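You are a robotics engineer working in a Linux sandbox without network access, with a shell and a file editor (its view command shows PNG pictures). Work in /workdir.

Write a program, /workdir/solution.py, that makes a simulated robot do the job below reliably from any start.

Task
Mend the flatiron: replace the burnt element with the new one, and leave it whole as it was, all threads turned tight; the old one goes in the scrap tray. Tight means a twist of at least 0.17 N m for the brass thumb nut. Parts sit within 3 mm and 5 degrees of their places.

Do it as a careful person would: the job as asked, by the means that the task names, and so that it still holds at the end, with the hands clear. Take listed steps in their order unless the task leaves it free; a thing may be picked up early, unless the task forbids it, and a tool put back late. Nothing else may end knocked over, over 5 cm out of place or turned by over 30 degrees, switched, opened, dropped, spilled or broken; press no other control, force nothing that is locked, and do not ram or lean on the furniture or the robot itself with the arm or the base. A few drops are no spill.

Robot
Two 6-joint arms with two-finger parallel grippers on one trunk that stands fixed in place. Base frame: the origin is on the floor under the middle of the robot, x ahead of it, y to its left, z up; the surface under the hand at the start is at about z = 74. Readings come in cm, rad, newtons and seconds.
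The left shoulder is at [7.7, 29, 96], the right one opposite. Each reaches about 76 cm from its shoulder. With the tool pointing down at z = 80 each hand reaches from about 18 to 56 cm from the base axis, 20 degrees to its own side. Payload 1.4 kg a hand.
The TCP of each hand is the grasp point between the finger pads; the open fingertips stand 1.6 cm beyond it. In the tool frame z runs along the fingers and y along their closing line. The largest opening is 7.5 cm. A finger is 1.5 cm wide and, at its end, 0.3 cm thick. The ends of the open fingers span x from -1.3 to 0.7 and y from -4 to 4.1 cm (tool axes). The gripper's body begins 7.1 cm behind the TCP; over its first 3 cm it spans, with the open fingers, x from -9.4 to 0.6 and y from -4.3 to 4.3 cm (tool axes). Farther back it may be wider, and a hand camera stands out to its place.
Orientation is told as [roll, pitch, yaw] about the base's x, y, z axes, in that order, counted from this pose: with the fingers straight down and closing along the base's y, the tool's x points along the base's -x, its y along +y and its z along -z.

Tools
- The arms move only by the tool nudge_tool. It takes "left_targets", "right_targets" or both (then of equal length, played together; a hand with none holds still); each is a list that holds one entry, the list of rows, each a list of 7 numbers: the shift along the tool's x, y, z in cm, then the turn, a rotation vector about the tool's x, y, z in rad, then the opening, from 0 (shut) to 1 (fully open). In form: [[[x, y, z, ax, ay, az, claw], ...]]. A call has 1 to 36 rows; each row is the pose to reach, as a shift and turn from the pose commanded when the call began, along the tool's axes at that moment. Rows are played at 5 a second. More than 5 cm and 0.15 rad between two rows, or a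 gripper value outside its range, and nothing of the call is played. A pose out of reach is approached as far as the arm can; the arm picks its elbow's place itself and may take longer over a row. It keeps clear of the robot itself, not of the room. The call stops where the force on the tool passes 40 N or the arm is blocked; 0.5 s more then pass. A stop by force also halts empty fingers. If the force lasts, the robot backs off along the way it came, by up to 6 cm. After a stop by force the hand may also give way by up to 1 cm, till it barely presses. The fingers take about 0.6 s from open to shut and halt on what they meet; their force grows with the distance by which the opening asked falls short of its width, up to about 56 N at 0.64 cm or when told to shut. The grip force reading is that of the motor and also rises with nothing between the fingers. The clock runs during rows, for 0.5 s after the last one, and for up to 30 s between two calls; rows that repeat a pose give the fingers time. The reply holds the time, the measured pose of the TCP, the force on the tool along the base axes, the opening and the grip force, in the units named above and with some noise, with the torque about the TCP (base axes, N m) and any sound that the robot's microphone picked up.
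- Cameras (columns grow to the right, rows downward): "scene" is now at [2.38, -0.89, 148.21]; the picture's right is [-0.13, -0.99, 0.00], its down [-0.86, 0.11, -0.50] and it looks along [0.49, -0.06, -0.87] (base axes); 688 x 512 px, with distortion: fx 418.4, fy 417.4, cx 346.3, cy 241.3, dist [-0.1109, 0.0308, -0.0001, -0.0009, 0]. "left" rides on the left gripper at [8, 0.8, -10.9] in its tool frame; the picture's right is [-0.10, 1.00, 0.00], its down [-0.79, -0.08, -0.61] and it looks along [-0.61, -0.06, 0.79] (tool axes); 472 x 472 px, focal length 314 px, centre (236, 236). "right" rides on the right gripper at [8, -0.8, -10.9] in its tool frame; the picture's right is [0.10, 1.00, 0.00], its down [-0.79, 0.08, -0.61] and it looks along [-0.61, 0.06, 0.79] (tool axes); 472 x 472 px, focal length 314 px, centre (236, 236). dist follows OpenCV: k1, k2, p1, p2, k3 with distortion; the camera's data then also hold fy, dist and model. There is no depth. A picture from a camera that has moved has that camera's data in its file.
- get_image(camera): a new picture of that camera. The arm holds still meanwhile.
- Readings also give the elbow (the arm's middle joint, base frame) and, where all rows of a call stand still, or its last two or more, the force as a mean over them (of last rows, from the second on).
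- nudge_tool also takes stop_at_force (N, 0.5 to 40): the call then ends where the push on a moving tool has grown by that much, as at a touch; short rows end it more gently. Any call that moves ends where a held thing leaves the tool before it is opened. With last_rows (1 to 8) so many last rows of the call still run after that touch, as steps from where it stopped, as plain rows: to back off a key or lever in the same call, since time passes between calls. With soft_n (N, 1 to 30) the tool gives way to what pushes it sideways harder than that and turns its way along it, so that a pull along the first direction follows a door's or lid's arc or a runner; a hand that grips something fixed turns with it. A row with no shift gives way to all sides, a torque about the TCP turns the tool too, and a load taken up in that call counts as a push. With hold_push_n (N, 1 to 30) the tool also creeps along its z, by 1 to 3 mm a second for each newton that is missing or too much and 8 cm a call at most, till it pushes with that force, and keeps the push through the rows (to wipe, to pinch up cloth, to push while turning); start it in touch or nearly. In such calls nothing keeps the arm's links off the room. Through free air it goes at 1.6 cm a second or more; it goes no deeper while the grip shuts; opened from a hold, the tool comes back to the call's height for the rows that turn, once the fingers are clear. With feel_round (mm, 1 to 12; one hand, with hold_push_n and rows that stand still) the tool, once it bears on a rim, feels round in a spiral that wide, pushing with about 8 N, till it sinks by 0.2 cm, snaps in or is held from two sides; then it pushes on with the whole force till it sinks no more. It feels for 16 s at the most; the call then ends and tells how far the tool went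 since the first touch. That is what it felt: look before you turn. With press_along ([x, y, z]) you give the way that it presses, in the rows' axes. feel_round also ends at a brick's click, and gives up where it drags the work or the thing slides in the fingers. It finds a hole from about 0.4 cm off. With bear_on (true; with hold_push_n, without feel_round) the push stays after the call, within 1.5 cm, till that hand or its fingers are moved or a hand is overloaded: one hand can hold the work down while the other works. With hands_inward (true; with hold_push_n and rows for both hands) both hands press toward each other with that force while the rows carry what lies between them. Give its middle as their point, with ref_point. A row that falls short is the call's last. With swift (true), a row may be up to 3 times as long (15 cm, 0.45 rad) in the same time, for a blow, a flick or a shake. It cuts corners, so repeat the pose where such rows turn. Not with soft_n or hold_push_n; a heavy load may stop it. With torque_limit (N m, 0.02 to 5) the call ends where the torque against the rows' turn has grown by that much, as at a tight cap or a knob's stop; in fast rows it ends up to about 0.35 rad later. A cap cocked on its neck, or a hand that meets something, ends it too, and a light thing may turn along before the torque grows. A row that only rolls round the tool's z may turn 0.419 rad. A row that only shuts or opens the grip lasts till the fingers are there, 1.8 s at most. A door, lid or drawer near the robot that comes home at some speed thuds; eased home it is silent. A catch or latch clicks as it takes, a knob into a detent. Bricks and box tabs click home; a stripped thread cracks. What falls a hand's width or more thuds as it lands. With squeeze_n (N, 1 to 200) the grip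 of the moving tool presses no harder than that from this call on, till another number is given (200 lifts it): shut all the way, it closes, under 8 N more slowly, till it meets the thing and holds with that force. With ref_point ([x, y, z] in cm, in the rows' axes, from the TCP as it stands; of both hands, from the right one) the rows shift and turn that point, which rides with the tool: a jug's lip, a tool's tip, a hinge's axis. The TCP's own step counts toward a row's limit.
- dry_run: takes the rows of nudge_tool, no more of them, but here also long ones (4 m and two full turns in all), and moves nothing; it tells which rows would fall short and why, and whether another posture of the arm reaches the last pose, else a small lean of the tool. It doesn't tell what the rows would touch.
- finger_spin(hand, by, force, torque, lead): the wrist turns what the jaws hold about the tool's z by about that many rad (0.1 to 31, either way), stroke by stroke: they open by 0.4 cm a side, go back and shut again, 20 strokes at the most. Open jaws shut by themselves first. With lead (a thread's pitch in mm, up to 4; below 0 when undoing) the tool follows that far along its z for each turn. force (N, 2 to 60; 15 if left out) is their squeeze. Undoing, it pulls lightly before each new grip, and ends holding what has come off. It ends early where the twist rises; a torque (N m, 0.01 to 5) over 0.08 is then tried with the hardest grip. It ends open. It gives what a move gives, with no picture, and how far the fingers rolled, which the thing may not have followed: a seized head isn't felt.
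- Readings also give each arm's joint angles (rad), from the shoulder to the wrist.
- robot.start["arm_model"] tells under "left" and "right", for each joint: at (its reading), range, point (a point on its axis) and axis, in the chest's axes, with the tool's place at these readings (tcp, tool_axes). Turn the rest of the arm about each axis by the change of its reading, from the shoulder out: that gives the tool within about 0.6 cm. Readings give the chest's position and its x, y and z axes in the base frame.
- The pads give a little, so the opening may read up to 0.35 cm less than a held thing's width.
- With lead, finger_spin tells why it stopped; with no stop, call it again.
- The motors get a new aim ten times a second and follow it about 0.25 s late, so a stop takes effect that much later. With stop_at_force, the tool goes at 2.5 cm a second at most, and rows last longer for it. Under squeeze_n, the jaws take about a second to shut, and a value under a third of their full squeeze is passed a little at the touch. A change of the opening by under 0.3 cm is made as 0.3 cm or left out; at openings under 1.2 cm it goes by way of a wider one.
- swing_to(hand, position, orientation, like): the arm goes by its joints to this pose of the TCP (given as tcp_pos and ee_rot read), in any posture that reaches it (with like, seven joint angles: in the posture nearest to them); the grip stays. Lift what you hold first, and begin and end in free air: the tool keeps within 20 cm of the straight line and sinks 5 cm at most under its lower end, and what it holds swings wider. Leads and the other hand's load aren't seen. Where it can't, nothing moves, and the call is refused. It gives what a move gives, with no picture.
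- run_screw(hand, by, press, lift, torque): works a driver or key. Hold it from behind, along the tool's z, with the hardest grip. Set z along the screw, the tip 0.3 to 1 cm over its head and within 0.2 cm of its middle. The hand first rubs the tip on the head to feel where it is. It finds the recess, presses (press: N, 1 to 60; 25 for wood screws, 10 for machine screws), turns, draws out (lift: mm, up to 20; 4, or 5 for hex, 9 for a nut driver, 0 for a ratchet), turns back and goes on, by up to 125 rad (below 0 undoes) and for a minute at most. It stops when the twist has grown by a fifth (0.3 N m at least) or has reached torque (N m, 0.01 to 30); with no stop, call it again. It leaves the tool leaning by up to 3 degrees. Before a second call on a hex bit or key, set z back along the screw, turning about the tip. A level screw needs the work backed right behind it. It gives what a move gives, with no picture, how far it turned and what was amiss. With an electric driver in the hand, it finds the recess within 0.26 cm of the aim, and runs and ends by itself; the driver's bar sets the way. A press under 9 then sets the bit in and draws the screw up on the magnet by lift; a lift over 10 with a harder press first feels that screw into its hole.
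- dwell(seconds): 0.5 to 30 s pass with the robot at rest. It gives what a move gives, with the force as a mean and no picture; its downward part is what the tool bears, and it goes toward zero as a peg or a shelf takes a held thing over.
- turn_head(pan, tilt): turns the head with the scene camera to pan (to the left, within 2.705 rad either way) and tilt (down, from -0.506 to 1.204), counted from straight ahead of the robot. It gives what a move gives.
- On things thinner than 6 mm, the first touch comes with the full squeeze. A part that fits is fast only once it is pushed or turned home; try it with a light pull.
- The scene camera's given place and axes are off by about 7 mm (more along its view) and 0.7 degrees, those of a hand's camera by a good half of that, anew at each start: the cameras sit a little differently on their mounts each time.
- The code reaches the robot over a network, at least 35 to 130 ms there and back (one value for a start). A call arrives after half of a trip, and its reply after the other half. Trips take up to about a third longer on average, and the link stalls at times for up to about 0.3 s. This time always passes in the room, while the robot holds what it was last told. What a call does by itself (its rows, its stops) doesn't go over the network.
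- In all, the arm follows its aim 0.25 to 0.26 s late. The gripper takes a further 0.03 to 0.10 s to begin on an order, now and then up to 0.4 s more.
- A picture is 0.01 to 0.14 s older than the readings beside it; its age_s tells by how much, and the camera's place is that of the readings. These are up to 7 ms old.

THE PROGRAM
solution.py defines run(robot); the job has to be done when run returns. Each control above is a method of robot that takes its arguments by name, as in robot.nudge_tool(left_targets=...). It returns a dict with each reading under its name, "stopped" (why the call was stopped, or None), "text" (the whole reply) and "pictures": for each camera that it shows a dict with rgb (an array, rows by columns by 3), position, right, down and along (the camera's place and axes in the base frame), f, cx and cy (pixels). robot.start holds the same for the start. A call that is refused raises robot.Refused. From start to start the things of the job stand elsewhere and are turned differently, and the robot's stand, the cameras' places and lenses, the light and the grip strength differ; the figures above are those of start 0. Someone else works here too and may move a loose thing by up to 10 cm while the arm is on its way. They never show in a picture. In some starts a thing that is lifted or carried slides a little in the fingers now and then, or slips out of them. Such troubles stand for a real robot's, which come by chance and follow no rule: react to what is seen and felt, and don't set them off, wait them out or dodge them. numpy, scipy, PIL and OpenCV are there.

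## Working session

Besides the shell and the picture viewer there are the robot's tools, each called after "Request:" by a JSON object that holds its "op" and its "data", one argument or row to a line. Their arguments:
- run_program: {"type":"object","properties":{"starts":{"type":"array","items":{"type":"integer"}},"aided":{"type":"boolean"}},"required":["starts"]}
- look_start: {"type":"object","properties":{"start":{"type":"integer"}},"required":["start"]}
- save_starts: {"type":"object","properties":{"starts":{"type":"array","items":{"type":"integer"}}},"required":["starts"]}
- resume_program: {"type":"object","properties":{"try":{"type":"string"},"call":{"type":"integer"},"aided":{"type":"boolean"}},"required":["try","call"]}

Start 0 reads:
clock: 0.0
left_tcp_pos: [30.63, 13.42, 100.66]
left_ee_rot: [-0.007, -0.002, 0.001]
left_contact_force: [0.1, 0.2, 0.9]
left_wrist_torque: [0.04, 0.02, -0.01]
left_finger_gap: 7.5
left_gripper_force: 0.0
left_joint angles: [0.517, 0.241, 0.0, 1.45, 1.447, 1.566, 0.517]
left_elbow: [13.22, 25.9, 121.61]
right_tcp_pos: [30.28, -14.61, 100.77]
right_ee_rot: [0.002, -0.01, 0.0]
right_contact_force: [0.4, -0.3, 0.1]
right_wrist_torque: [-0.04, 0.02, -0.03]
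right_finger_gap: 7.5
right_gripper_force: 0.2
right_joint angles: [0.494, 0.199, 0.0, 1.494, 1.438, 1.574, 0.494]
right_elbow: [12.41, -26.59, 121.9]
chest position: [-0.0, -0.01, 96.0]
chest axes: [[1.0, 0.0004, 0.0], [-0.0004, 1.0, 0.0], [0.0, 0.0, 1.0]]
head pan, tilt: [-0.126, 1.052]
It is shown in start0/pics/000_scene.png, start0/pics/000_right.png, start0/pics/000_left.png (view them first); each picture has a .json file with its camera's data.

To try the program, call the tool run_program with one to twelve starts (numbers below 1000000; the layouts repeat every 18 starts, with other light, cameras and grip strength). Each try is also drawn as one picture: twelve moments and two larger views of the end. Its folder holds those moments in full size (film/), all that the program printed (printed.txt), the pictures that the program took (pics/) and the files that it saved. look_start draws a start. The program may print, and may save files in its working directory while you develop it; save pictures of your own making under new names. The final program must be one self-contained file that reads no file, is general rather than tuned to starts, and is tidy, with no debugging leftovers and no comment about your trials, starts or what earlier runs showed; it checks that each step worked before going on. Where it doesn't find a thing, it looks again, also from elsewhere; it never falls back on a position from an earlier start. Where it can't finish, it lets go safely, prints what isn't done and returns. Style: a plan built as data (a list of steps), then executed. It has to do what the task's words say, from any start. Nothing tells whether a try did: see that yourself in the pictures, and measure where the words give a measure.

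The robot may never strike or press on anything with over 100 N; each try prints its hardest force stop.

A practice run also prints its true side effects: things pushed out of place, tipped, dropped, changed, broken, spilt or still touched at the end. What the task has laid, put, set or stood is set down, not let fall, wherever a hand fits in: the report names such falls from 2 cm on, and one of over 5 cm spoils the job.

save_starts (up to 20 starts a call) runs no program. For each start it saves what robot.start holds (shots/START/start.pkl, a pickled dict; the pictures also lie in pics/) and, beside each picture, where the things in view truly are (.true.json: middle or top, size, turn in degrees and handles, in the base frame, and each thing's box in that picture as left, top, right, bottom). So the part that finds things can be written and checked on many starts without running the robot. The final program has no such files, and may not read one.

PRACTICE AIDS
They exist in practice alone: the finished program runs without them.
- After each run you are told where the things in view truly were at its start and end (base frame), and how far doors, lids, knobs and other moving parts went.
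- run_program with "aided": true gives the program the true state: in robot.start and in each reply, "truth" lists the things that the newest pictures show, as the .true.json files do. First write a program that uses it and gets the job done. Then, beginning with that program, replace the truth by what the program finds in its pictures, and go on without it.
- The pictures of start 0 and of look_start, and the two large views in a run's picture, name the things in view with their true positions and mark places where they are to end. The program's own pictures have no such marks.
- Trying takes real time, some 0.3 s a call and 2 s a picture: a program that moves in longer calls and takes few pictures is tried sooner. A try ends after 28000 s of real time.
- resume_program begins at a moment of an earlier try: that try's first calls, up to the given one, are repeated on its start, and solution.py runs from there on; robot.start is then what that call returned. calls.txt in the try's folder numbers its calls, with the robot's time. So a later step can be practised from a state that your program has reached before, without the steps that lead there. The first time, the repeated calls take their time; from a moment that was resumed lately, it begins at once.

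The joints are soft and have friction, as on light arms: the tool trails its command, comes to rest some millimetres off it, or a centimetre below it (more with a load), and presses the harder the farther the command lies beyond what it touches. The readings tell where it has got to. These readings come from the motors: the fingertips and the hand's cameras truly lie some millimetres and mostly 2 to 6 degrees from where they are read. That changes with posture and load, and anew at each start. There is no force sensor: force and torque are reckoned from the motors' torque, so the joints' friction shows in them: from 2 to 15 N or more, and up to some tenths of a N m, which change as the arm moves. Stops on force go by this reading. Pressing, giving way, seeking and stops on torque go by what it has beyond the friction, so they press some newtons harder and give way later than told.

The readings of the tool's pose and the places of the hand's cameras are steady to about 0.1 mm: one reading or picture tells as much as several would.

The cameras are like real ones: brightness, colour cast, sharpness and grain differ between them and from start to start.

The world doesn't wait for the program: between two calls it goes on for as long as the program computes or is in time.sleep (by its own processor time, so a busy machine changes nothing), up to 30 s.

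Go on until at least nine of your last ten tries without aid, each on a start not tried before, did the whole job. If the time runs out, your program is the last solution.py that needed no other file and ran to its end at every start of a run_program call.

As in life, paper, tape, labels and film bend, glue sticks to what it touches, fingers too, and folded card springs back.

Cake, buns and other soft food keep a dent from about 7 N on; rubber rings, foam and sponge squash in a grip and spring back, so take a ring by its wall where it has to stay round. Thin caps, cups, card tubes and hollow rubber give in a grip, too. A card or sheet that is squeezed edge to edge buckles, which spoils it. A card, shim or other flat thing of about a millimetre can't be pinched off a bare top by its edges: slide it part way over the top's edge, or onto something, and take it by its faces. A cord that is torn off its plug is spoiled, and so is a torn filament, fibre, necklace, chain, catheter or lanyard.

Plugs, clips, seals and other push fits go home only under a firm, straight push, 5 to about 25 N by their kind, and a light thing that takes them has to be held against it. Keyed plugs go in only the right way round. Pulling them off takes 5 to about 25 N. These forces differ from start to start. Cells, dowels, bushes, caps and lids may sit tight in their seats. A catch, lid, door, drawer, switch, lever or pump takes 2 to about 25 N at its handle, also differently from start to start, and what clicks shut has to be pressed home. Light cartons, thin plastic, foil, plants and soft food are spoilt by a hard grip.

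```bash
cd /workdir; ls -laR . | head -50; cat start0/pics/*.json; nproc; free -g; python3 -V; pip list 2>/dev/null
```

```text
.:
total 16
drwxr-xr-x  4 agent agent 4096 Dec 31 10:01 .
drwxr-xr-x 22 root  root  4096 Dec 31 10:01 ..
drwxr-xr-x  2 agent agent 4096 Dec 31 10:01 pics
drwxr-xr-x  3 agent agent 4096 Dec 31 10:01 start0

./pics:
total 8
drwxr-xr-x 2 agent agent 4096 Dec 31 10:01 .
drwxr-xr-x 4 agent agent 4096 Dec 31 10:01 ..

./start0:
total 12
drwxr-xr-x 3 agent agent 4096 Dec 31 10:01 .
drwxr-xr-x 4 agent agent 4096 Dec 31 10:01 ..
drwxr-xr-x 2 agent agent 4096 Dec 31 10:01 pics

./start0/pics:
total 1076
drwxr-xr-x 2 agent agent   4096 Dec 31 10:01 .
drwxr-xr-x 3 agent agent   4096 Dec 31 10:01 ..
-rw-r--r-- 1 agent agent    197 Jan  1  1970 000_left.json
-rw-r--r-- 1 agent agent 337330 Jan  1  1970 000_left.png
-rw-r--r-- 1 agent agent    197 Jan  1  1970 000_right.json
-rw-r--r-- 1 agent agent 288865 Jan  1  1970 000_right.png
-rw-r--r-- 1 agent agent    276 Jan  1  1970 000_scene.json
-rw-r--r-- 1 agent agent 450253 Jan  1  1970 000_scene.png
{"position": [22.64, 14.23, 111.55], "right": [0.0969, 0.9953, -0.0063], "down": [0.7852, -0.0725, 0.615], "along": [0.6116, -0.0645, -0.7886], "f": 313.6, "cx": 236.0, "cy": 236.0, "age_s": 0.107}{"position": [22.09, -15.39, 111.66], "right": [-0.0981, 0.9952, 0.0009], "down": [0.7794, 0.0763, 0.6218], "along": [0.6187, 0.0616, -0.7832], "f": 313.6, "cx": 236.0, "cy": 236.0, "age_s": 0.103}{"position": [2.38, -0.89, 148.21], "right": [-0.1256, -0.9921, 0.0], "down": [-0.8619, 0.1091, -0.4951], "along": [0.4912, -0.0622, -0.8688], "f": 418.4, "cx": 346.3, "cy": 241.3, "fy": 417.4, "dist": [-0.1109, 0.0308, -0.0001, -0.0009, 0], "model": "radial", "age_s": 0.089}2
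               total        used        free      shared  buff/cache   available
Mem:               3           0           3           0           0           3
Swap:              0           0           0
Python 3.13.15
```

View /workdir/start0/pics/000_scene.png

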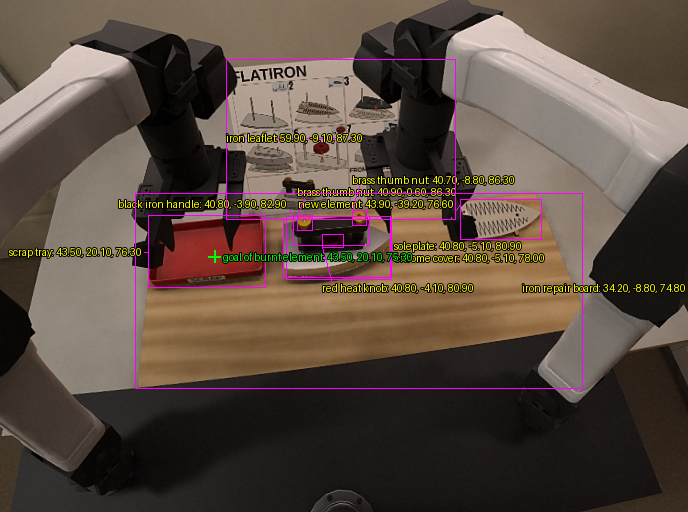

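View /workdir/start0/pics/000_right.png

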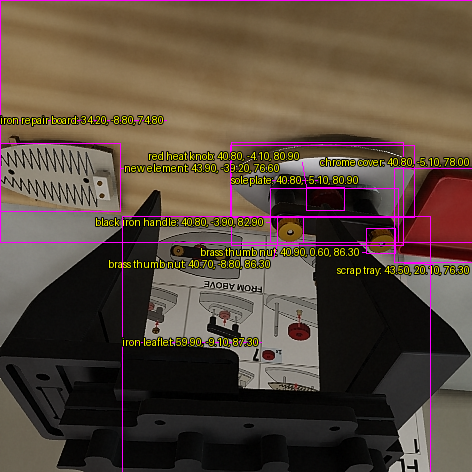

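View /workdir/start0/pics/000_left.png

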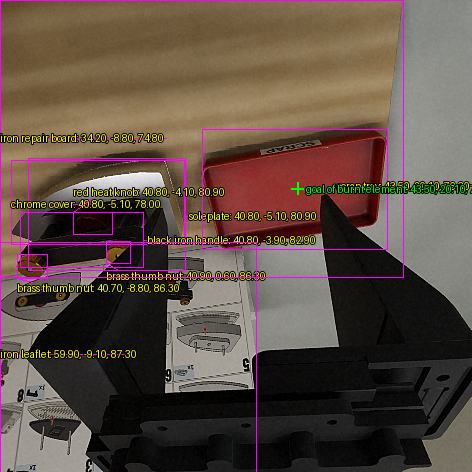

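Request:
{"op": "save_starts", "data": {
  "starts": [0,1,2,3,4,5,6,7,8,9,10,11,12,13,14,15,16,17]
}}

```text
shots/0: start.pkl, pics/000_scene.true.json, pics/000_right.true.json, pics/000_left.true.json
shots/1: start.pkl, pics/000_scene.true.json, pics/000_right.true.json, pics/000_left.true.json
shots/2: start.pkl, pics/000_scene.true.json, pics/000_right.true.json, pics/000_left.true.json
shots/3: start.pkl, pics/000_scene.true.json, pics/000_right.true.json, pics/000_left.true.json
shots/4: start.pkl, pics/000_scene.true.json, pics/000_right.true.json, pics/000_left.true.json
shots/5: start.pkl, pics/000_scene.true.json, pics/000_right.true.json, pics/000_left.true.json
shots/6: start.pkl, pics/000_scene.true.json, pics/000_right.true.json, pics/000_left.true.json
shots/7: start.pkl, pics/000_scene.true.json, pics/000_right.true.json, pics/000_left.true.json
shots/8: start.pkl, pics/000_scene.true.json, pics/000_right.true.json, pics/000_left.true.json
shots/9: start.pkl, pics/000_scene.true.json, pics/000_right.true.json, pics/000_left.true.json
shots/10: start.pkl, pics/000_scene.true.json, pics/000_right.true.json, pics/000_left.true.json
shots/11: start.pkl, pics/000_scene.true.json, pics/000_right.true.json, pics/000_left.true.json
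shots/12: start.pkl, pics/000_scene.true.json, pics/000_right.true.json, pics/000_left.true.json
shots/13: start.pkl, pics/000_scene.true.json, pics/000_right.true.json, pics/000_left.true.json
shots/14: start.pkl, pics/000_scene.true.json, pics/000_right.true.json, pics/000_left.true.json
shots/15: start.pkl, pics/000_scene.true.json, pics/000_right.true.json, pics/000_left.true.json
shots/16: start.pkl, pics/000_scene.true.json, pics/000_right.true.json, pics/000_left.true.json
shots/17: start.pkl, pics/000_scene.true.json, pics/000_right.true.json, pics/000_left.true.json
```

```bash
cd /workdir; ls shots/0 shots/0/pics; cat shots/0/pics/000_scene.true.json; python3 -c "
import pickle
d=pickle.load(open('shots/0/start.pkl','rb'))
for k,v in d.items():
    if k=='pictures':
        for c,p in v.items(): print(c,{a:(b if a!='rgb' else b.shape) for a,b in p.items()})
    else: print(k,repr(v))
"; python3 -c "import cv2,numpy,scipy,PIL;print(cv2.__version__,numpy.__version__,scipy.__version__,PIL.__version__)"; python3 -c "import matplotlib"; which gcc
```

```text
shots/0:
pics
start.pkl

shots/0/pics:
000_left.json
000_left.png
000_left.true.json
000_right.json
000_right.png
000_right.true.json
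000_scene.json
000_scene.png
000_scene.true.json
{"time_s": 0.0, "things": [{"name": "soleplate", "centre": [40.8, -5.1, 80.9], "size": [20.4, 10.8, 12.0], "yaw": -92.0, "tilt": 0, "foot_top_z": [74.9, 86.9], "box": [286, 216, 390, 279]}, {"name": "new element", "centre": [43.9, -39.2, 76.6], "size": [18.6, 9.1, 1.9], "yaw": -91.0, "tilt": 0, "foot_top_z": [75.7, 77.6], "box": [460, 199, 541, 239]}, {"name": "chrome cover", "centre": [40.8, -5.1, 78.0], "size": [20.3, 10.6, 4.6], "yaw": -92.0, "tilt": 0, "foot_top_z": [75.7, 80.3], "box": [283, 219, 391, 277]}, {"name": "red heat knob", "centre": [40.8, -4.1, 80.9], "size": [4.0, 4.0, 1.3], "yaw": -92.0, "tilt": 0, "foot_top_z": [80.3, 81.6], "box": [322, 234, 343, 247]}, {"name": "black iron handle", "centre": [40.8, -3.9, 82.9], "size": [13.5, 2.6, 5.2], "yaw": -92.0, "tilt": 0, "foot_top_z": [80.3, 85.5], "box": [293, 216, 369, 245]}, {"name": "brass thumb nut", "centre": [40.9, 0.6, 86.3], "size": [2.5, 2.5, 1.6], "yaw": -92.0, "tilt": 0, "foot_top_z": [85.5, 87.1], "box": [297, 215, 312, 230]}, {"name": "brass thumb nut", "centre": [40.7, -8.8, 86.3], "size": [2.5, 2.5, 1.6], "yaw": -92.0, "tilt": 0, "foot_top_z": [85.5, 87.1], "box": [352, 210, 366, 225]}, {"name": "scrap", "top": [43.5, 20.1, 75.3], "size": [20.9, 11.9], "yaw": -91.0}, {"name": "iron repair board", "centre": [34.2, -8.8, 74.8], "size": [82.0, 32.0, 1.7], "yaw": -91.0, "tilt": 0, "foot_top_z": [74.0, 75.7], "box": [135, 193, 582, 388]}, {"name": "scrap tray", "centre": [43.5, 20.1, 76.3], "size": [21.5, 12.5, 2.8], "yaw": -91.0, "tilt": 0, "foot_top_z": [74.9, 77.7], "box": [148, 215, 265, 287]}, {"name": "iron leaflet", "centre": [59.9, -9.1, 87.3], "size": [42.0, 19.3, 26.5], "yaw": -91.0, "tilt": 0, "foot_top_z": [74.0, 100.5], "box": [226, 59,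 455, 219]}]}stopped None
text 'clock: 0.0\nleft_tcp_pos: [30.63, 13.42, 100.66]\nleft_ee_rot: [-0.007, -0.002, 0.001]\nleft_contact_force: [0.1, 0.2, 0.9]\nleft_wrist_torque: [0.04, 0.02, -0.01]\nleft_finger_gap: 7.5\nleft_gripper_force: 0.0\nleft_joint angles: [0.517, 0.241, 0.0, 1.45, 1.447, 1.566, 0.517]\nleft_elbow: [13.22, 25.9, 121.61]\nright_tcp_pos: [30.28, -14.61, 100.77]\nright_ee_rot: [0.002, -0.01, 0.0]\nright_contact_force: [0.4, -0.3, 0.1]\nright_wrist_torque: [-0.04, 0.02, -0.03]\nright_finger_gap: 7.5\nright_gripper_force: 0.2\nright_joint angles: [0.494, 0.199, 0.0, 1.494, 1.438, 1.574, 0.494]\nright_elbow: [12.41, -26.59, 121.9]\nchest position: [-0.0, -0.01, 96.0]\nchest axes: [[1.0, 0.0004, 0.0], [-0.0004, 1.0, 0.0], [0.0, 0.0, 1.0]]\nhead pan, tilt: [-0.126, 1.052]'
clock 0.0
left_tcp_pos [30.63, 13.42, 100.66]
left_ee_rot [-0.007, -0.002, 0.001]
left_contact_force [0.1, 0.2, 0.9]
left_wrist_torque [0.04, 0.02, -0.01]
left_finger_gap 7.5
left_gripper_force 0.0
left_joint angles [0.517, 0.241, 0.0, 1.45, 1.447, 1.566, 0.517]
left_elbow [13.22, 25.9, 121.61]
right_tcp_pos [30.28, -14.61, 100.77]
right_ee_rot [0.002, -0.01, 0.0]
right_contact_force [0.4, -0.3, 0.1]
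right_wrist_torque [-0.04, 0.02, -0.03]
right_finger_gap 7.5
right_gripper_force 0.2
right_joint angles [0.494, 0.199, 0.0, 1.494, 1.438, 1.574, 0.494]
right_elbow [12.41, -26.59, 121.9]
chest position [-0.0, -0.01, 96.0]
chest axes [[1.0, 0.0004, 0.0], [-0.0004, 1.0, 0.0], [0.0, 0.0, 1.0]]
head pan, tilt [-0.126, 1.052]
scene {'position': array([  2.38,  -0.89, 148.21]), 'right': array([-0.1256, -0.9921,  0.    ]), 'down': array([-0.8619,  0.1091, -0.4951]), 'along': array([ 0.4912, -0.0622, -0.8688]), 'f': 418.4, 'cx': 346.3, 'cy': 241.3, 'fy': 417.4, 'dist': array([-1.109e-01,  3.080e-02, -1.000e-04, -9.000e-04,  0.000e+00]), 'model': 'radial', 'age_s': 0.089, 'rgb': (512, 688, 3)}
right {'position': array([ 22.09, -15.39, 111.66]), 'right': array([-9.810e-02,  9.952e-01,  9.000e-04]), 'down': array([0.7794, 0.0763, 0.6218]), 'along': array([ 0.6187,  0.0616, -0.7832]), 'f': 313.6, 'cx': 236.0, 'cy': 236.0, 'age_s': 0.103, 'rgb': (472, 472, 3)}
left {'position': array([ 22.64,  14.23, 111.55]), 'right': array([ 0.0969,  0.9953, -0.0063]), 'down': array([ 0.7852, -0.0725,  0.615 ]), 'along': array([ 0.6116, -0.0645, -0.7886]), 'f': 313.6, 'cx': 236.0, 'cy': 236.0, 'age_s': 0.107, 'rgb': (472, 472, 3)}
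arm_model {'left': {'at': [0.51697, 0.24016, 0.00017, 1.45002, 1.4467, 1.56539, 0.51749], 'range': [[-2.58309, 3.01942], [-1.53589, 2.05949], [0.0, 0.0], [0.03491, 3.05433], [-1.53589, 1.53589], [0.03491, 3.10669], [-2.05949, 2.05949]], 'point': [[6.0, 30.0, -4.09], [7.74, 29.01, 0.0], [7.74, 29.01, 0.0], [13.2, 25.91, 25.64], [34.97, 13.53, 28.68], [38.43, 11.56, 21.3], [35.0, 13.49, 17.75]], 'axis': [[0.0, 0.0, -1.0], [0.4942, 0.8693, 0.0], [0.0, 0.0, 0.0], [0.4942, 0.8693, 0.0], [0.4942, 0.8693, 0.0], [0.8693, -0.4942, 0.0047], [-0.0014, 0.0069, 1.0]], 'slides': [False, False, False, False, False, False, False], 'tcp': [30.62, 13.4, 4.65], 'tool_axes': [[-1.0, -0.0005, -0.0014], [-0.0005, 1.0, -0.0069], [0.0014, -0.0069, -1.0]]}, 'right': {'at': [0.49375, 0.19967, 0.0, 1.49383, 1.43798, 1.57394, 0.49358], 'range': [[-2.58309, 3.01942], [-1.53589, 2.05949], [0.0, 0.0], [0.03491, 3.05433], [-1.53589, 1.53589], [0.03491, 3.10669], [-2.05949, 2.05949]], 'point': [[6.0, -30.0, -4.09], [7.76, -29.05, 0.0], [7.76, -29.05, 0.0], [12.37, -26.57, 25.88], [34.43, -14.69, 28.83], [37.97, -12.79, 21.47], [34.53, -14.65, 17.9]], 'axis': [[0.0, 0.0, 1.0], [-0.474, 0.8805, 0.0], [0.0, 0.0, 0.0], [-0.474, 0.8805, 0.0], [-0.474, 0.8805, 0.0], [-0.8805, -0.474, -0.0101], [0.0104, 0.0021, -0.9999]], 'slides': [False, False, False, False, False, False, False], 'tcp': [30.27, -14.63, 4.76], 'tool_axes': [[-0.9999, -0.0003, -0.0104], [-0.0003, 1.0, 0.0021], [0.0104, 0.0021, -0.9999]]}}
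4.12.0 2.3.5 1.16.1 12.3.0Traceback (most recent call last):
  File "<string>", line 1, in <module>
    import matplotlib
ModuleNotFoundError: No module named 'matplotlib'
which: no gcc in (/usr/local/sbin:/usr/local/bin:/usr/sbin:/usr/bin:/sbin:/bin)
```

```bash
cd /workdir; mkdir -p dev view; cat > dev/truth_table.py <<'E'
import json,pickle,sys
for s in range(18):
    d=pickle.load(open(f'shots/{s}/start.pkl','rb'))
    t={}
    for c in ['left','right','scene']:
        for i,th in enumerate(json.load(open(f'shots/{s}/pics/000_{c}.true.json'))['things']):
            t[(th['name'],str(th.get('centre',th.get('top'))))]=th
    print('== start',s,d['left_tcp_pos'],d['right_tcp_pos'],d['head pan, tilt'],d['chest position'], d['pictures']['scene']['position'],d['pictures']['left']['f'])
    for k,th in sorted(t.items()):
        print('   ',th['name'],th.get('centre',th.get('top')),th['size'],th['yaw'],th.get('foot_top_z'))
E
python3 dev/truth_table.py
python3 - <<'E'
import cv2,numpy as np
for k in range(2):
    ims=[cv2.imread(f'/workdir/shots/{s}/pics/000_scene.png') for s in range(9*k,9*k+9)]
    print([i.shape for i in ims])
    cv2.imwrite(f'/workdir/view/sheet{k}.png',np.vstack([np.hstack(ims[3*i:3*i+3]) for i in range(3)]))
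E
```

```text
== start 0 [30.63, 13.42, 100.66] [30.28, -14.61, 100.77] [-0.126, 1.052] [-0.0, -0.01, 96.0] [  2.38  -0.89 148.21] 313.6
    black iron handle [40.8, -3.9, 82.9] [13.5, 2.6, 5.2] -92.0 [80.3, 85.5]
    brass thumb nut [40.7, -8.8, 86.3] [2.5, 2.5, 1.6] -92.0 [85.5, 87.1]
    brass thumb nut [40.9, 0.6, 86.3] [2.5, 2.5, 1.6] -92.0 [85.5, 87.1]
    chrome cover [40.8, -5.1, 78.0] [20.3, 10.6, 4.6] -92.0 [75.7, 80.3]
    iron leaflet [59.9, -9.1, 87.3] [42.0, 19.3, 26.5] -91.0 [74.0, 100.5]
    iron repair board [34.2, -8.8, 74.8] [82.0, 32.0, 1.7] -91.0 [74.0, 75.7]
    new element [43.9, -39.2, 76.6] [18.6, 9.1, 1.9] -91.0 [75.7, 77.6]
    red heat knob [40.8, -4.1, 80.9] [4.0, 4.0, 1.3] -92.0 [80.3, 81.6]
    scrap [43.5, 20.1, 75.3] [20.9, 11.9] -91.0 None
    scrap tray [43.5, 20.1, 76.3] [21.5, 12.5, 2.8] -91.0 [74.9, 77.7]
    soleplate [40.8, -5.1, 80.9] [20.4, 10.8, 12.0] -92.0 [74.9, 86.9]
== start 1 [26.88, 5.72, 100.68] [32.13, -22.89, 100.6] [-0.164, 1.08] [0.01, -0.01, 95.98] [  2.14  -1.11 148.02] 313.6
    black iron handle [34.4, -11.2, 82.9] [13.5, 2.6, 5.2] -50.0 [80.3, 85.5]
    brass thumb nut [31.5, -7.8, 86.3] [2.5, 2.5, 1.6] -50.0 [85.5, 87.1]
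    brass thumb nut [37.6, -15.0, 86.3] [2.5, 2.5, 1.6] -50.0 [85.5, 87.1]
    chrome cover [35.2, -12.1, 78.0] [20.3, 10.6, 4.6] -50.0 [75.7, 80.3]
    iron leaflet [65.2, -15.1, 87.3] [42.0, 19.3, 26.5] -87.0 [74.0, 100.5]
    iron repair board [39.5, -16.5, 74.8] [82.0, 32.0, 1.7] -87.0 [74.0, 75.7]
    new element [51.2, -46.2, 76.6] [18.6, 9.1, 1.9] -87.0 [75.7, 77.6]
    red heat knob [34.6, -11.4, 80.9] [4.0, 4.0, 1.3] -50.0 [80.3, 81.6]
    scrap [46.9, 12.9, 75.3] [20.9, 11.9] -87.0 None
    scrap tray [46.9, 12.9, 76.3] [21.5, 12.5, 2.8] -87.0 [74.9, 77.7]
    soleplate [35.2, -12.1, 80.9] [20.4, 10.8, 12.0] -50.0 [74.9, 86.9]
== start 2 [30.05, 14.32, 100.64] [30.02, -14.43, 100.59] [-0.115, 1.065] [0.0, -0.01, 95.99] [  2.3   -0.79 148.13] 313.6
    black iron handle [38.5, -0.5, 82.9] [13.5, 2.6, 5.2] -89.0 [80.3, 85.5]
    brass thumb nut [38.5, 3.9, 86.3] [2.5, 2.5, 1.6] -89.0 [85.5, 87.1]
    brass thumb nut [38.6, -5.5, 86.3] [2.5, 2.5, 1.6] -89.0 [85.5, 87.1]
    chrome cover [38.6, -1.7, 78.0] [20.3, 10.6, 4.6] -89.0 [75.7, 80.3]
    iron leaflet [59.7, -7.7, 87.3] [42.0, 19.3, 26.5] -89.0 [74.0, 100.5]
    iron repair board [34.0, -8.3, 74.8] [82.0, 32.0, 1.7] -89.0 [74.0, 75.7]
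    new element [44.7, -38.4, 76.6] [18.6, 9.1, 1.9] -89.0 [75.7, 77.6]
    red heat knob [38.5, -0.8, 80.9] [4.0, 4.0, 1.3] -89.0 [80.3, 81.6]
    scrap [42.3, 20.9, 75.3] [20.9, 11.9] -89.0 None
    scrap tray [42.3, 20.9, 76.3] [21.5, 12.5, 2.8] -89.0 [74.9, 77.7]
    soleplate [38.6, -1.7, 80.9] [20.4, 10.8, 12.0] -89.0 [74.9, 86.9]
== start 3 [30.15, 14.11, 100.62] [26.05, -8.56, 100.62] [0.084, 1.033] [0.01, -0.01, 96.0] [  2.55   0.61 148.35] 313.6
    black iron handle [41.0, -0.6, 82.9] [13.5, 2.6, 5.2] -86.0 [80.3, 85.5]
    brass thumb nut [40.7, 3.8, 86.3] [2.5, 2.5, 1.6] -86.0 [85.5, 87.1]
    brass thumb nut [41.3, -5.6, 86.3] [2.5, 2.5, 1.6] -86.0 [85.5, 87.1]
    chrome cover [41.1, -1.8, 78.0] [20.3, 10.6, 4.6] -86.0 [75.7, 80.3]
    iron repair board [44.3, -7.5, 74.8] [82.0, 32.0, 1.7] -87.0 [74.0, 75.7]
    new element [55.8, -37.3, 76.6] [18.6, 9.1, 1.9] -87.0 [75.7, 77.6]
    red heat knob [41.0, -0.9, 80.9] [4.0, 4.0, 1.3] -86.0 [80.3, 81.6]
    scrap [51.9, 21.9, 75.3] [20.9, 11.9] -87.0 None
    scrap tray [51.9, 21.9, 76.3] [21.5, 12.5, 2.8] -87.0 [74.9, 77.7]
    soleplate [41.1, -1.8, 80.9] [20.4, 10.8, 12.0] -86.0 [74.9, 86.9]
== start 4 [29.11, 16.39, 100.66] [30.35, -13.76, 100.58] [-0.089, 1.004] [-0.0, 0.03, 96.01] [  2.76  -0.66 148.57] 313.6
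    black iron handle [43.5, -0.6, 82.9] [13.5, 2.6, 5.2] -73.0 [80.3, 85.5]
    brass thumb nut [42.2, 3.7, 86.3] [2.5, 2.5, 1.6] -73.0 [85.5, 87.1]
    brass thumb nut [45.0, -5.3, 86.3] [2.5, 2.5, 1.6] -73.0 [85.5, 87.1]
    chrome cover [43.9, -1.7, 78.0] [20.3, 10.6, 4.6] -73.0 [75.7, 80.3]
    iron leaflet [63.6, -5.7, 87.3] [42.0, 19.3, 26.5] -88.0 [74.0, 100.5]
    iron repair board [37.9, -6.7, 74.8] [82.0, 32.0, 1.7] -88.0 [74.0, 75.7]
    new element [49.1, -36.6, 76.6] [18.6, 9.1, 1.9] -88.0 [75.7, 77.6]
    red heat knob [43.6, -0.8, 80.9] [4.0, 4.0, 1.3] -73.0 [80.3, 81.6]
    scrap [45.8, 22.6, 75.3] [20.9, 11.9] -88.0 None
    scrap tray [45.8, 22.6, 76.3] [21.5, 12.5, 2.8] -88.0 [74.9, 77.7]
    soleplate [43.9, -1.7, 80.9] [20.4, 10.8, 12.0] -73.0 [74.9, 86.9]
== start 5 [27.09, 4.09, 100.66] [27.9, -18.16, 100.63] [-0.084, 1.009] [-0.0, 0.0, 95.99] [  2.71  -0.62 148.52] 313.6
    black iron handle [42.4, -9.8, 82.9] [13.5, 2.6, 5.2] -93.0 [80.3, 85.5]
    brass thumb nut [42.1, -14.8, 86.3] [2.5, 2.5, 1.6] -93.0 [85.5, 87.1]
    brass thumb nut [42.6, -5.4, 86.3] [2.5, 2.5, 1.6] -93.0 [85.5, 87.1]
    chrome cover [42.3, -11.0, 78.0] [20.3, 10.6, 4.6] -93.0 [75.7, 80.3]
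    iron repair board [48.5, -16.7, 74.8] [82.0, 32.0, 1.7] -93.0 [74.0, 75.7]
    new element [57.0, -47.4, 76.6] [18.6, 9.1, 1.9] -93.0 [75.7, 77.6]
    red heat knob [42.4, -10.1, 80.9] [4.0, 4.0, 1.3] -93.0 [80.3, 81.6]
    scrap [59.0, 11.9, 75.3] [20.9, 11.9] -93.0 None
    scrap tray [59.0, 11.9, 76.3] [21.5, 12.5, 2.8] -93.0 [74.9, 77.7]
    soleplate [42.3, -11.0, 80.9] [20.4, 10.8, 12.0] -93.0 [74.9, 86.9]
== start 6 [26.43, 7.27, 100.61] [34.48, -23.49, 100.57] [-0.059, 1.038] [-0.0, 0.02, 96.01] [  2.52  -0.42 148.31] 313.6
    black iron handle [41.3, -12.2, 82.9] [13.5, 2.6, 5.2] -45.0 [80.3, 85.5]
    brass thumb nut [38.1, -9.1, 86.3] [2.5, 2.5, 1.6] -45.0 [85.5, 87.1]
    brass thumb nut [44.8, -15.7, 86.3] [2.5, 2.5, 1.6] -45.0 [85.5, 87.1]
    chrome cover [42.1, -13.1, 78.0] [20.3, 10.6, 4.6] -45.0 [75.7, 80.3]
    iron leaflet [69.4, -16.6, 87.3] [42.0, 19.3, 26.5] -88.0 [74.0, 100.5]
    iron repair board [43.7, -17.6, 74.8] [82.0, 32.0, 1.7] -88.0 [74.0, 75.7]
    new element [54.9, -47.5, 76.6] [18.6, 9.1, 1.9] -88.0 [75.7, 77.6]
    red heat knob [41.5, -12.4, 80.9] [4.0, 4.0, 1.3] -45.0 [80.3, 81.6]
    scrap [51.6, 11.7, 75.3] [20.9, 11.9] -88.0 None
    scrap tray [51.6, 11.7, 76.3] [21.5, 12.5, 2.8] -88.0 [74.9, 77.7]
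    soleplate [42.1, -13.1, 80.9] [20.4, 10.8, 12.0] -45.0 [74.9, 86.9]
== start 7 [27.1, 3.96, 100.66] [32.48, -22.37, 100.6] [-0.108, 0.969] [0.0, 0.0, 96.0] [  2.97  -0.81 148.82] 313.6
    black iron handle [48.9, -11.9, 82.9] [13.5, 2.6, 5.2] -85.0 [80.3, 85.5]
    brass thumb nut [48.5, -7.5, 86.3] [2.5, 2.5, 1.6] -85.0 [85.5, 87.1]
    brass thumb nut [49.4, -16.8, 86.3] [2.5, 2.5, 1.6] -85.0 [85.5, 87.1]
    chrome cover [49.0, -13.1, 78.0] [20.3, 10.6, 4.6] -85.0 [75.7, 80.3]
    iron leaflet [74.0, -17.5, 87.3] [42.0, 19.3, 26.5] -90.0 [74.0, 100.5]
    iron repair board [48.3, -17.6, 74.8] [82.0, 32.0, 1.7] -90.0 [74.0, 75.7]
    new element [58.3, -47.9, 76.6] [18.6, 9.1, 1.9] -90.0 [75.7, 77.6]
    red heat knob [49.0, -12.1, 80.9] [4.0, 4.0, 1.3] -85.0 [80.3, 81.6]
    scrap [57.2, 11.4, 75.3] [20.9, 11.9] -90.0 None
    scrap tray [57.2, 11.4, 76.3] [21.5, 12.5, 2.8] -90.0 [74.9, 77.7]
    soleplate [49.0, -13.1, 80.9] [20.4, 10.8, 12.0] -85.0 [74.9, 86.9]
== start 8 [29.85, 15.17, 100.59] [26.63, -6.25, 100.61] [-0.019, 1.009] [0.01, 0.0, 96.01] [  2.75  -0.15 148.53] 313.6
    black iron handle [46.1, 3.6, 82.9] [13.5, 2.6, 5.2] -98.0 [80.3, 85.5]
    brass thumb nut [45.4, -1.3, 86.3] [2.5, 2.5, 1.6] -98.0 [85.5, 87.1]
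    brass thumb nut [46.7, 8.0, 86.3] [2.5, 2.5, 1.6] -98.0 [85.5, 87.1]
    chrome cover [45.9, 2.5, 78.0] [20.3, 10.6, 4.6] -98.0 [75.7, 80.3]
    iron leaflet [65.0, -3.7, 87.3] [42.0, 19.3, 26.5] -94.0 [74.0, 100.5]
    iron repair board [39.3, -1.7, 74.8] [82.0, 32.0, 1.7] -94.0 [74.0, 75.7]
    new element [47.0, -32.7, 76.6] [18.6, 9.1, 1.9] -94.0 [75.7, 77.6]
    red heat knob [46.1, 3.4, 80.9] [4.0, 4.0, 1.3] -98.0 [80.3, 81.6]
    scrap [50.6, 26.5, 75.3] [20.9, 11.9] -94.0 None
    scrap tray [50.6, 26.5, 76.3] [21.5, 12.5, 2.8] -94.0 [74.9, 77.7]
    soleplate [45.9, 2.5, 80.9] [20.4, 10.8, 12.0] -98.0 [74.9, 86.9]
== start 9 [26.7, 5.98, 100.64] [28.08, -18.05, 100.63] [-0.068, 1.049] [0.0, -0.01, 96.0] [  2.45  -0.48 148.23] 313.6
    black iron handle [40.5, -8.7, 82.9] [13.5, 2.6, 5.2] -89.0 [80.3, 85.5]
    brass thumb nut [40.4, -4.3, 86.3] [2.5, 2.5, 1.6] -89.0 [85.5, 87.1]
    brass thumb nut [40.6, -13.7, 86.3] [2.5, 2.5, 1.6] -89.0 [85.5, 87.1]
    chrome cover [40.5, -9.9, 78.0] [20.3, 10.6, 4.6] -89.0 [75.7, 80.3]
    iron leaflet [60.9, -15.4, 87.3] [42.0, 19.3, 26.5] -87.0 [74.0, 100.5]
    iron repair board [35.2, -16.6, 74.8] [82.0, 32.0, 1.7] -87.0 [74.0, 75.7]
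    new element [46.7, -46.4, 76.6] [18.6, 9.1, 1.9] -87.0 [75.7, 77.6]
    red heat knob [40.5, -9.0, 80.9] [4.0, 4.0, 1.3] -89.0 [80.3, 81.6]
    scrap [42.7, 12.8, 75.3] [20.9, 11.9] -87.0 None
    scrap tray [42.7, 12.8, 76.3] [21.5, 12.5, 2.8] -87.0 [74.9, 77.7]
    soleplate [40.5, -9.9, 80.9] [20.4, 10.8, 12.0] -89.0 [74.9, 86.9]
== start 10 [27.03, 3.27, 100.68] [28.63, -17.24, 100.61] [-0.072, 1.058] [0.01, 0.01, 95.99] [  2.38  -0.5  148.17] 313.6
    black iron handle [39.7, -12.0, 82.9] [13.5, 2.6, 5.2] -82.0 [80.3, 85.5]
    brass thumb nut [39.1, -7.6, 86.3] [2.5, 2.5, 1.6] -82.0 [85.5, 87.1]
    brass thumb nut [40.4, -16.9, 86.3] [2.5, 2.5, 1.6] -82.0 [85.5, 87.1]
    chrome cover [39.9, -13.1, 78.0] [20.3, 10.6, 4.6] -82.0 [75.7, 80.3]
    iron leaflet [59.1, -18.4, 87.3] [42.0, 19.3, 26.5] -90.0 [74.0, 100.5]
    iron repair board [33.4, -18.4, 74.8] [82.0, 32.0, 1.7] -90.0 [74.0, 75.7]
    new element [43.5, -48.7, 76.6] [18.6, 9.1, 1.9] -90.0 [75.7, 77.6]
    red heat knob [39.8, -12.2, 80.9] [4.0, 4.0, 1.3] -82.0 [80.3, 81.6]
    scrap [42.4, 10.6, 75.3] [20.9, 11.9] -90.0 None
    scrap tray [42.4, 10.6, 76.3] [21.5, 12.5, 2.8] -90.0 [74.9, 77.7]
    soleplate [39.9, -13.1, 80.9] [20.4, 10.8, 12.0] -82.0 [74.9, 86.9]
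== start 11 [27.02, 2.97, 100.73] [30.07, -25.44, 100.59] [-0.234, 1.058] [0.0, 0.01, 96.0] [  2.21  -1.63 148.17] 313.6
    black iron handle [35.2, -11.1, 82.9] [13.5, 2.6, 5.2] -72.0 [80.3, 85.5]
    brass thumb nut [33.9, -6.9, 86.3] [2.5, 2.5, 1.6] -72.0 [85.5, 87.1]
    brass thumb nut [36.7, -15.8, 86.3] [2.5, 2.5, 1.6] -72.0 [85.5, 87.1]
    chrome cover [35.6, -12.2, 78.0] [20.3, 10.6, 4.6] -72.0 [75.7, 80.3]
    iron leaflet [60.9, -15.7, 87.3] [42.0, 19.3, 26.5] -85.0 [74.0, 100.5]
    iron repair board [35.2, -18.0, 74.8] [82.0, 32.0, 1.7] -85.0 [74.0, 75.7]
    new element [48.0, -47.3, 76.6] [18.6, 9.1, 1.9] -85.0 [75.7, 77.6]
    red heat knob [35.3, -11.4, 80.9] [4.0, 4.0, 1.3] -72.0 [80.3, 81.6]
    scrap tray [41.6, 11.7, 76.3] [21.5, 12.5, 2.8] -85.0 [74.9, 77.7]
    soleplate [35.6, -12.2, 80.9] [20.4, 10.8, 12.0] -72.0 [74.9, 86.9]
== start 12 [30.22, 13.88, 100.47] [25.88, -9.02, 100.58] [-0.182, 1.07] [-0.01, -0.02, 96.01] [  2.19  -1.24 148.09] 313.6
    black iron handle [37.4, 0.3, 82.9] [13.5, 2.6, 5.2] -77.0 [80.3, 85.5]
    brass thumb nut [36.4, 4.6, 86.3] [2.5, 2.5, 1.6] -77.0 [85.5, 87.1]
    brass thumb nut [38.5, -4.5, 86.3] [2.5, 2.5, 1.6] -77.0 [85.5, 87.1]
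    chrome cover [37.7, -0.8, 78.0] [20.3, 10.6, 4.6] -77.0 [75.7, 80.3]
    iron leaflet [65.2, -5.5, 87.3] [42.0, 19.3, 26.5] -88.0 [74.0, 100.5]
    iron repair board [39.5, -6.5, 74.8] [82.0, 32.0, 1.7] -88.0 [74.0, 75.7]
    new element [50.7, -36.4, 76.6] [18.6, 9.1, 1.9] -88.0 [75.7, 77.6]
    red heat knob [37.5, 0.1, 80.9] [4.0, 4.0, 1.3] -77.0 [80.3, 81.6]
    scrap [47.3, 22.8, 75.3] [20.9, 11.9] -88.0 None
    scrap tray [47.3, 22.8, 76.3] [21.5, 12.5, 2.8] -88.0 [74.9, 77.7]
    soleplate [37.7, -0.8, 80.9] [20.4, 10.8, 12.0] -77.0 [74.9, 86.9]
== start 13 [26.13, 8.08, 100.61] [29.53, -15.51, 100.58] [-0.208, 1.045] [0.0, -0.01, 96.01] [  2.32  -1.47 148.26] 313.6
    black iron handle [38.6, -7.4, 82.9] [13.5, 2.6, 5.2] -104.0 [80.3, 85.5]
    brass thumb nut [37.4, -12.2, 86.3] [2.5, 2.5, 1.6] -104.0 [85.5, 87.1]
    brass thumb nut [39.7, -3.1, 86.3] [2.5, 2.5, 1.6] -104.0 [85.5, 87.1]
    chrome cover [38.3, -8.5, 78.0] [20.3, 10.6, 4.6] -104.0 [75.7, 80.3]
    iron leaflet [63.2, -14.4, 87.3] [42.0, 19.3, 26.5] -91.0 [74.0, 100.5]
    iron repair board [37.5, -13.8, 74.8] [82.0, 32.0, 1.7] -91.0 [74.0, 75.7]
    new element [46.8, -44.3, 76.6] [18.6, 9.1, 1.9] -91.0 [75.7, 77.6]
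    red heat knob [38.5, -7.6, 80.9] [4.0, 4.0, 1.3] -104.0 [80.3, 81.6]
    scrap [47.2, 15.0, 75.3] [20.9, 11.9] -91.0 None
    scrap tray [47.2, 15.0, 76.3] [21.5, 12.5, 2.8] -91.0 [74.9, 77.7]
    soleplate [38.3, -8.5, 80.9] [20.4, 10.8, 12.0] -104.0 [74.9, 86.9]
== start 14 [25.53, 9.68, 100.6] [28.97, -16.29, 100.59] [-0.527, 1.082] [0.01, -0.01, 95.98] [  1.29  -3.43 148.01] 313.6
    black iron handle [43.6, -2.9, 82.9] [13.5, 2.6, 5.2] -140.0 [80.3, 85.5]
    brass thumb nut [39.8, -6.1, 86.3] [2.5, 2.5, 1.6] -140.0 [85.5, 87.1]
    brass thumb nut [47.0, 0.0, 86.3] [2.5, 2.5, 1.6] -140.0 [85.5, 87.1]
    chrome cover [42.7, -3.7, 78.0] [20.3, 10.6, 4.6] -140.0 [75.7, 80.3]
    iron leaflet [59.8, -29.5, 87.3] [42.0, 19.3, 26.5] -138.0 [74.0, 100.5]
    iron repair board [42.7, -10.4, 74.8] [82.0, 32.0, 1.7] -138.0 [74.0, 75.7]
    new element [26.8, -38.0, 76.6] [18.6, 9.1, 1.9] -138.0 [75.7, 77.6]
    red heat knob [43.4, -3.1, 80.9] [4.0, 4.0, 1.3] -140.0 [80.3, 81.6]
    scrap [70.3, 2.2, 75.3] [20.9, 11.9] -138.0 None
    soleplate [42.7, -3.7, 80.9] [20.4, 10.8, 12.0] -140.0 [74.9, 86.9]
== start 15 [29.98, 14.72, 100.79] [30.16, -14.28, 100.58] [-0.148, 0.998] [-0.0, -0.0, 95.99] [  2.74  -1.09 148.6 ] 313.6
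    black iron handle [46.6, -2.1, 82.9] [13.5, 2.6, 5.2] -101.0 [80.3, 85.5]
    brass thumb nut [45.6, -7.0, 86.3] [2.5, 2.5, 1.6] -101.0 [85.5, 87.1]
    brass thumb nut [47.5, 2.2, 86.3] [2.5, 2.5, 1.6] -101.0 [85.5, 87.1]
    chrome cover [46.3, -3.3, 78.0] [20.3, 10.6, 4.6] -101.0 [75.7, 80.3]
    iron leaflet [68.3, -10.2, 87.3] [42.0, 19.3, 26.5] -95.0 [74.0, 100.5]
    iron repair board [42.6, -8.0, 74.8] [82.0, 32.0, 1.7] -95.0 [74.0, 75.7]
    new element [50.0, -39.1, 76.6] [18.6, 9.1, 1.9] -95.0 [75.7, 77.6]
    red heat knob [46.5, -2.4, 80.9] [4.0, 4.0, 1.3] -101.0 [80.3, 81.6]
    scrap [54.1, 20.1, 75.3] [20.9, 11.9] -95.0 None
    scrap tray [54.1, 20.1, 76.3] [21.5, 12.5, 2.8] -95.0 [74.9, 77.7]
    soleplate [46.3, -3.3, 80.9] [20.4, 10.8, 12.0] -101.0 [74.9, 86.9]
== start 16 [25.81, 9.1, 100.62] [29.32, -15.75, 100.56] [-0.18, 1.058] [-0.01, 0.01, 96.02] [  2.29  -1.25 148.17] 313.6
    black iron handle [35.4, -5.8, 82.9] [13.5, 2.6, 5.2] -89.0 [80.3, 85.5]
    brass thumb nut [35.3, -1.4, 86.3] [2.5, 2.5, 1.6] -89.0 [85.5, 87.1]
    brass thumb nut [35.5, -10.8, 86.3] [2.5, 2.5, 1.6] -89.0 [85.5, 87.1]
    chrome cover [35.4, -7.0, 78.0] [20.3, 10.6, 4.6] -89.0 [75.7, 80.3]
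    iron leaflet [66.1, -17.3, 87.3] [42.0, 19.3, 26.5] -89.0 [74.0, 100.5]
    iron repair board [40.4, -17.9, 74.8] [82.0, 32.0, 1.7] -89.0 [74.0, 75.7]
    new element [51.1, -48.0, 76.6] [18.6, 9.1, 1.9] -89.0 [75.7, 77.6]
    red heat knob [35.4, -6.1, 80.9] [4.0, 4.0, 1.3] -89.0 [80.3, 81.6]
    scrap [48.7, 11.3, 75.3] [20.9, 11.9] -89.0 None
    scrap tray [48.7, 11.3, 76.3] [21.5, 12.5, 2.8] -89.0 [74.9, 77.7]
    soleplate [35.4, -7.0, 80.9] [20.4, 10.8, 12.0] -89.0 [74.9, 86.9]
== start 17 [26.84, 5.54, 100.62] [32.31, -22.64, 100.57] [-0.141, 0.977] [-0.01, -0.0, 95.99] [  2.89  -1.06 148.76] 313.6
    black iron handle [47.8, -11.0, 82.9] [13.5, 2.6, 5.2] -81.0 [80.3, 85.5]
    brass thumb nut [47.2, -6.6, 86.3] [2.5, 2.5, 1.6] -81.0 [85.5, 87.1]
    brass thumb nut [48.6, -15.9, 86.3] [2.5, 2.5, 1.6] -81.0 [85.5, 87.1]
    chrome cover [48.0, -12.2, 78.0] [20.3, 10.6, 4.6] -81.0 [75.7, 80.3]
    iron repair board [51.8, -17.1, 74.8] [82.0, 32.0, 1.7] -91.0 [74.0, 75.7]
    new element [61.1, -47.6, 76.6] [18.6, 9.1, 1.9] -91.0 [75.7, 77.6]
    red heat knob [47.9, -11.2, 80.9] [4.0, 4.0, 1.3] -81.0 [80.3, 81.6]
    scrap [61.5, 11.7, 75.3] [20.9, 11.9] -91.0 None
    scrap tray [61.5, 11.7, 76.3] [21.5, 12.5, 2.8] -91.0 [74.9, 77.7]
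    soleplate [48.0, -12.2, 80.9] [20.4, 10.8, 12.0] -81.0 [74.9, 86.9]
[(512, 688, 3), (512, 688, 3), (512, 688, 3), (512, 688, 3), (512, 688, 3), (512, 688, 3), (512, 688, 3), (512, 688, 3), (512, 688, 3)]
[(512, 688, 3), (512, 688, 3), (512, 688, 3), (512, 688, 3), (512, 688, 3), (512, 688, 3), (512, 688, 3), (512, 688, 3), (512, 688, 3)]
```

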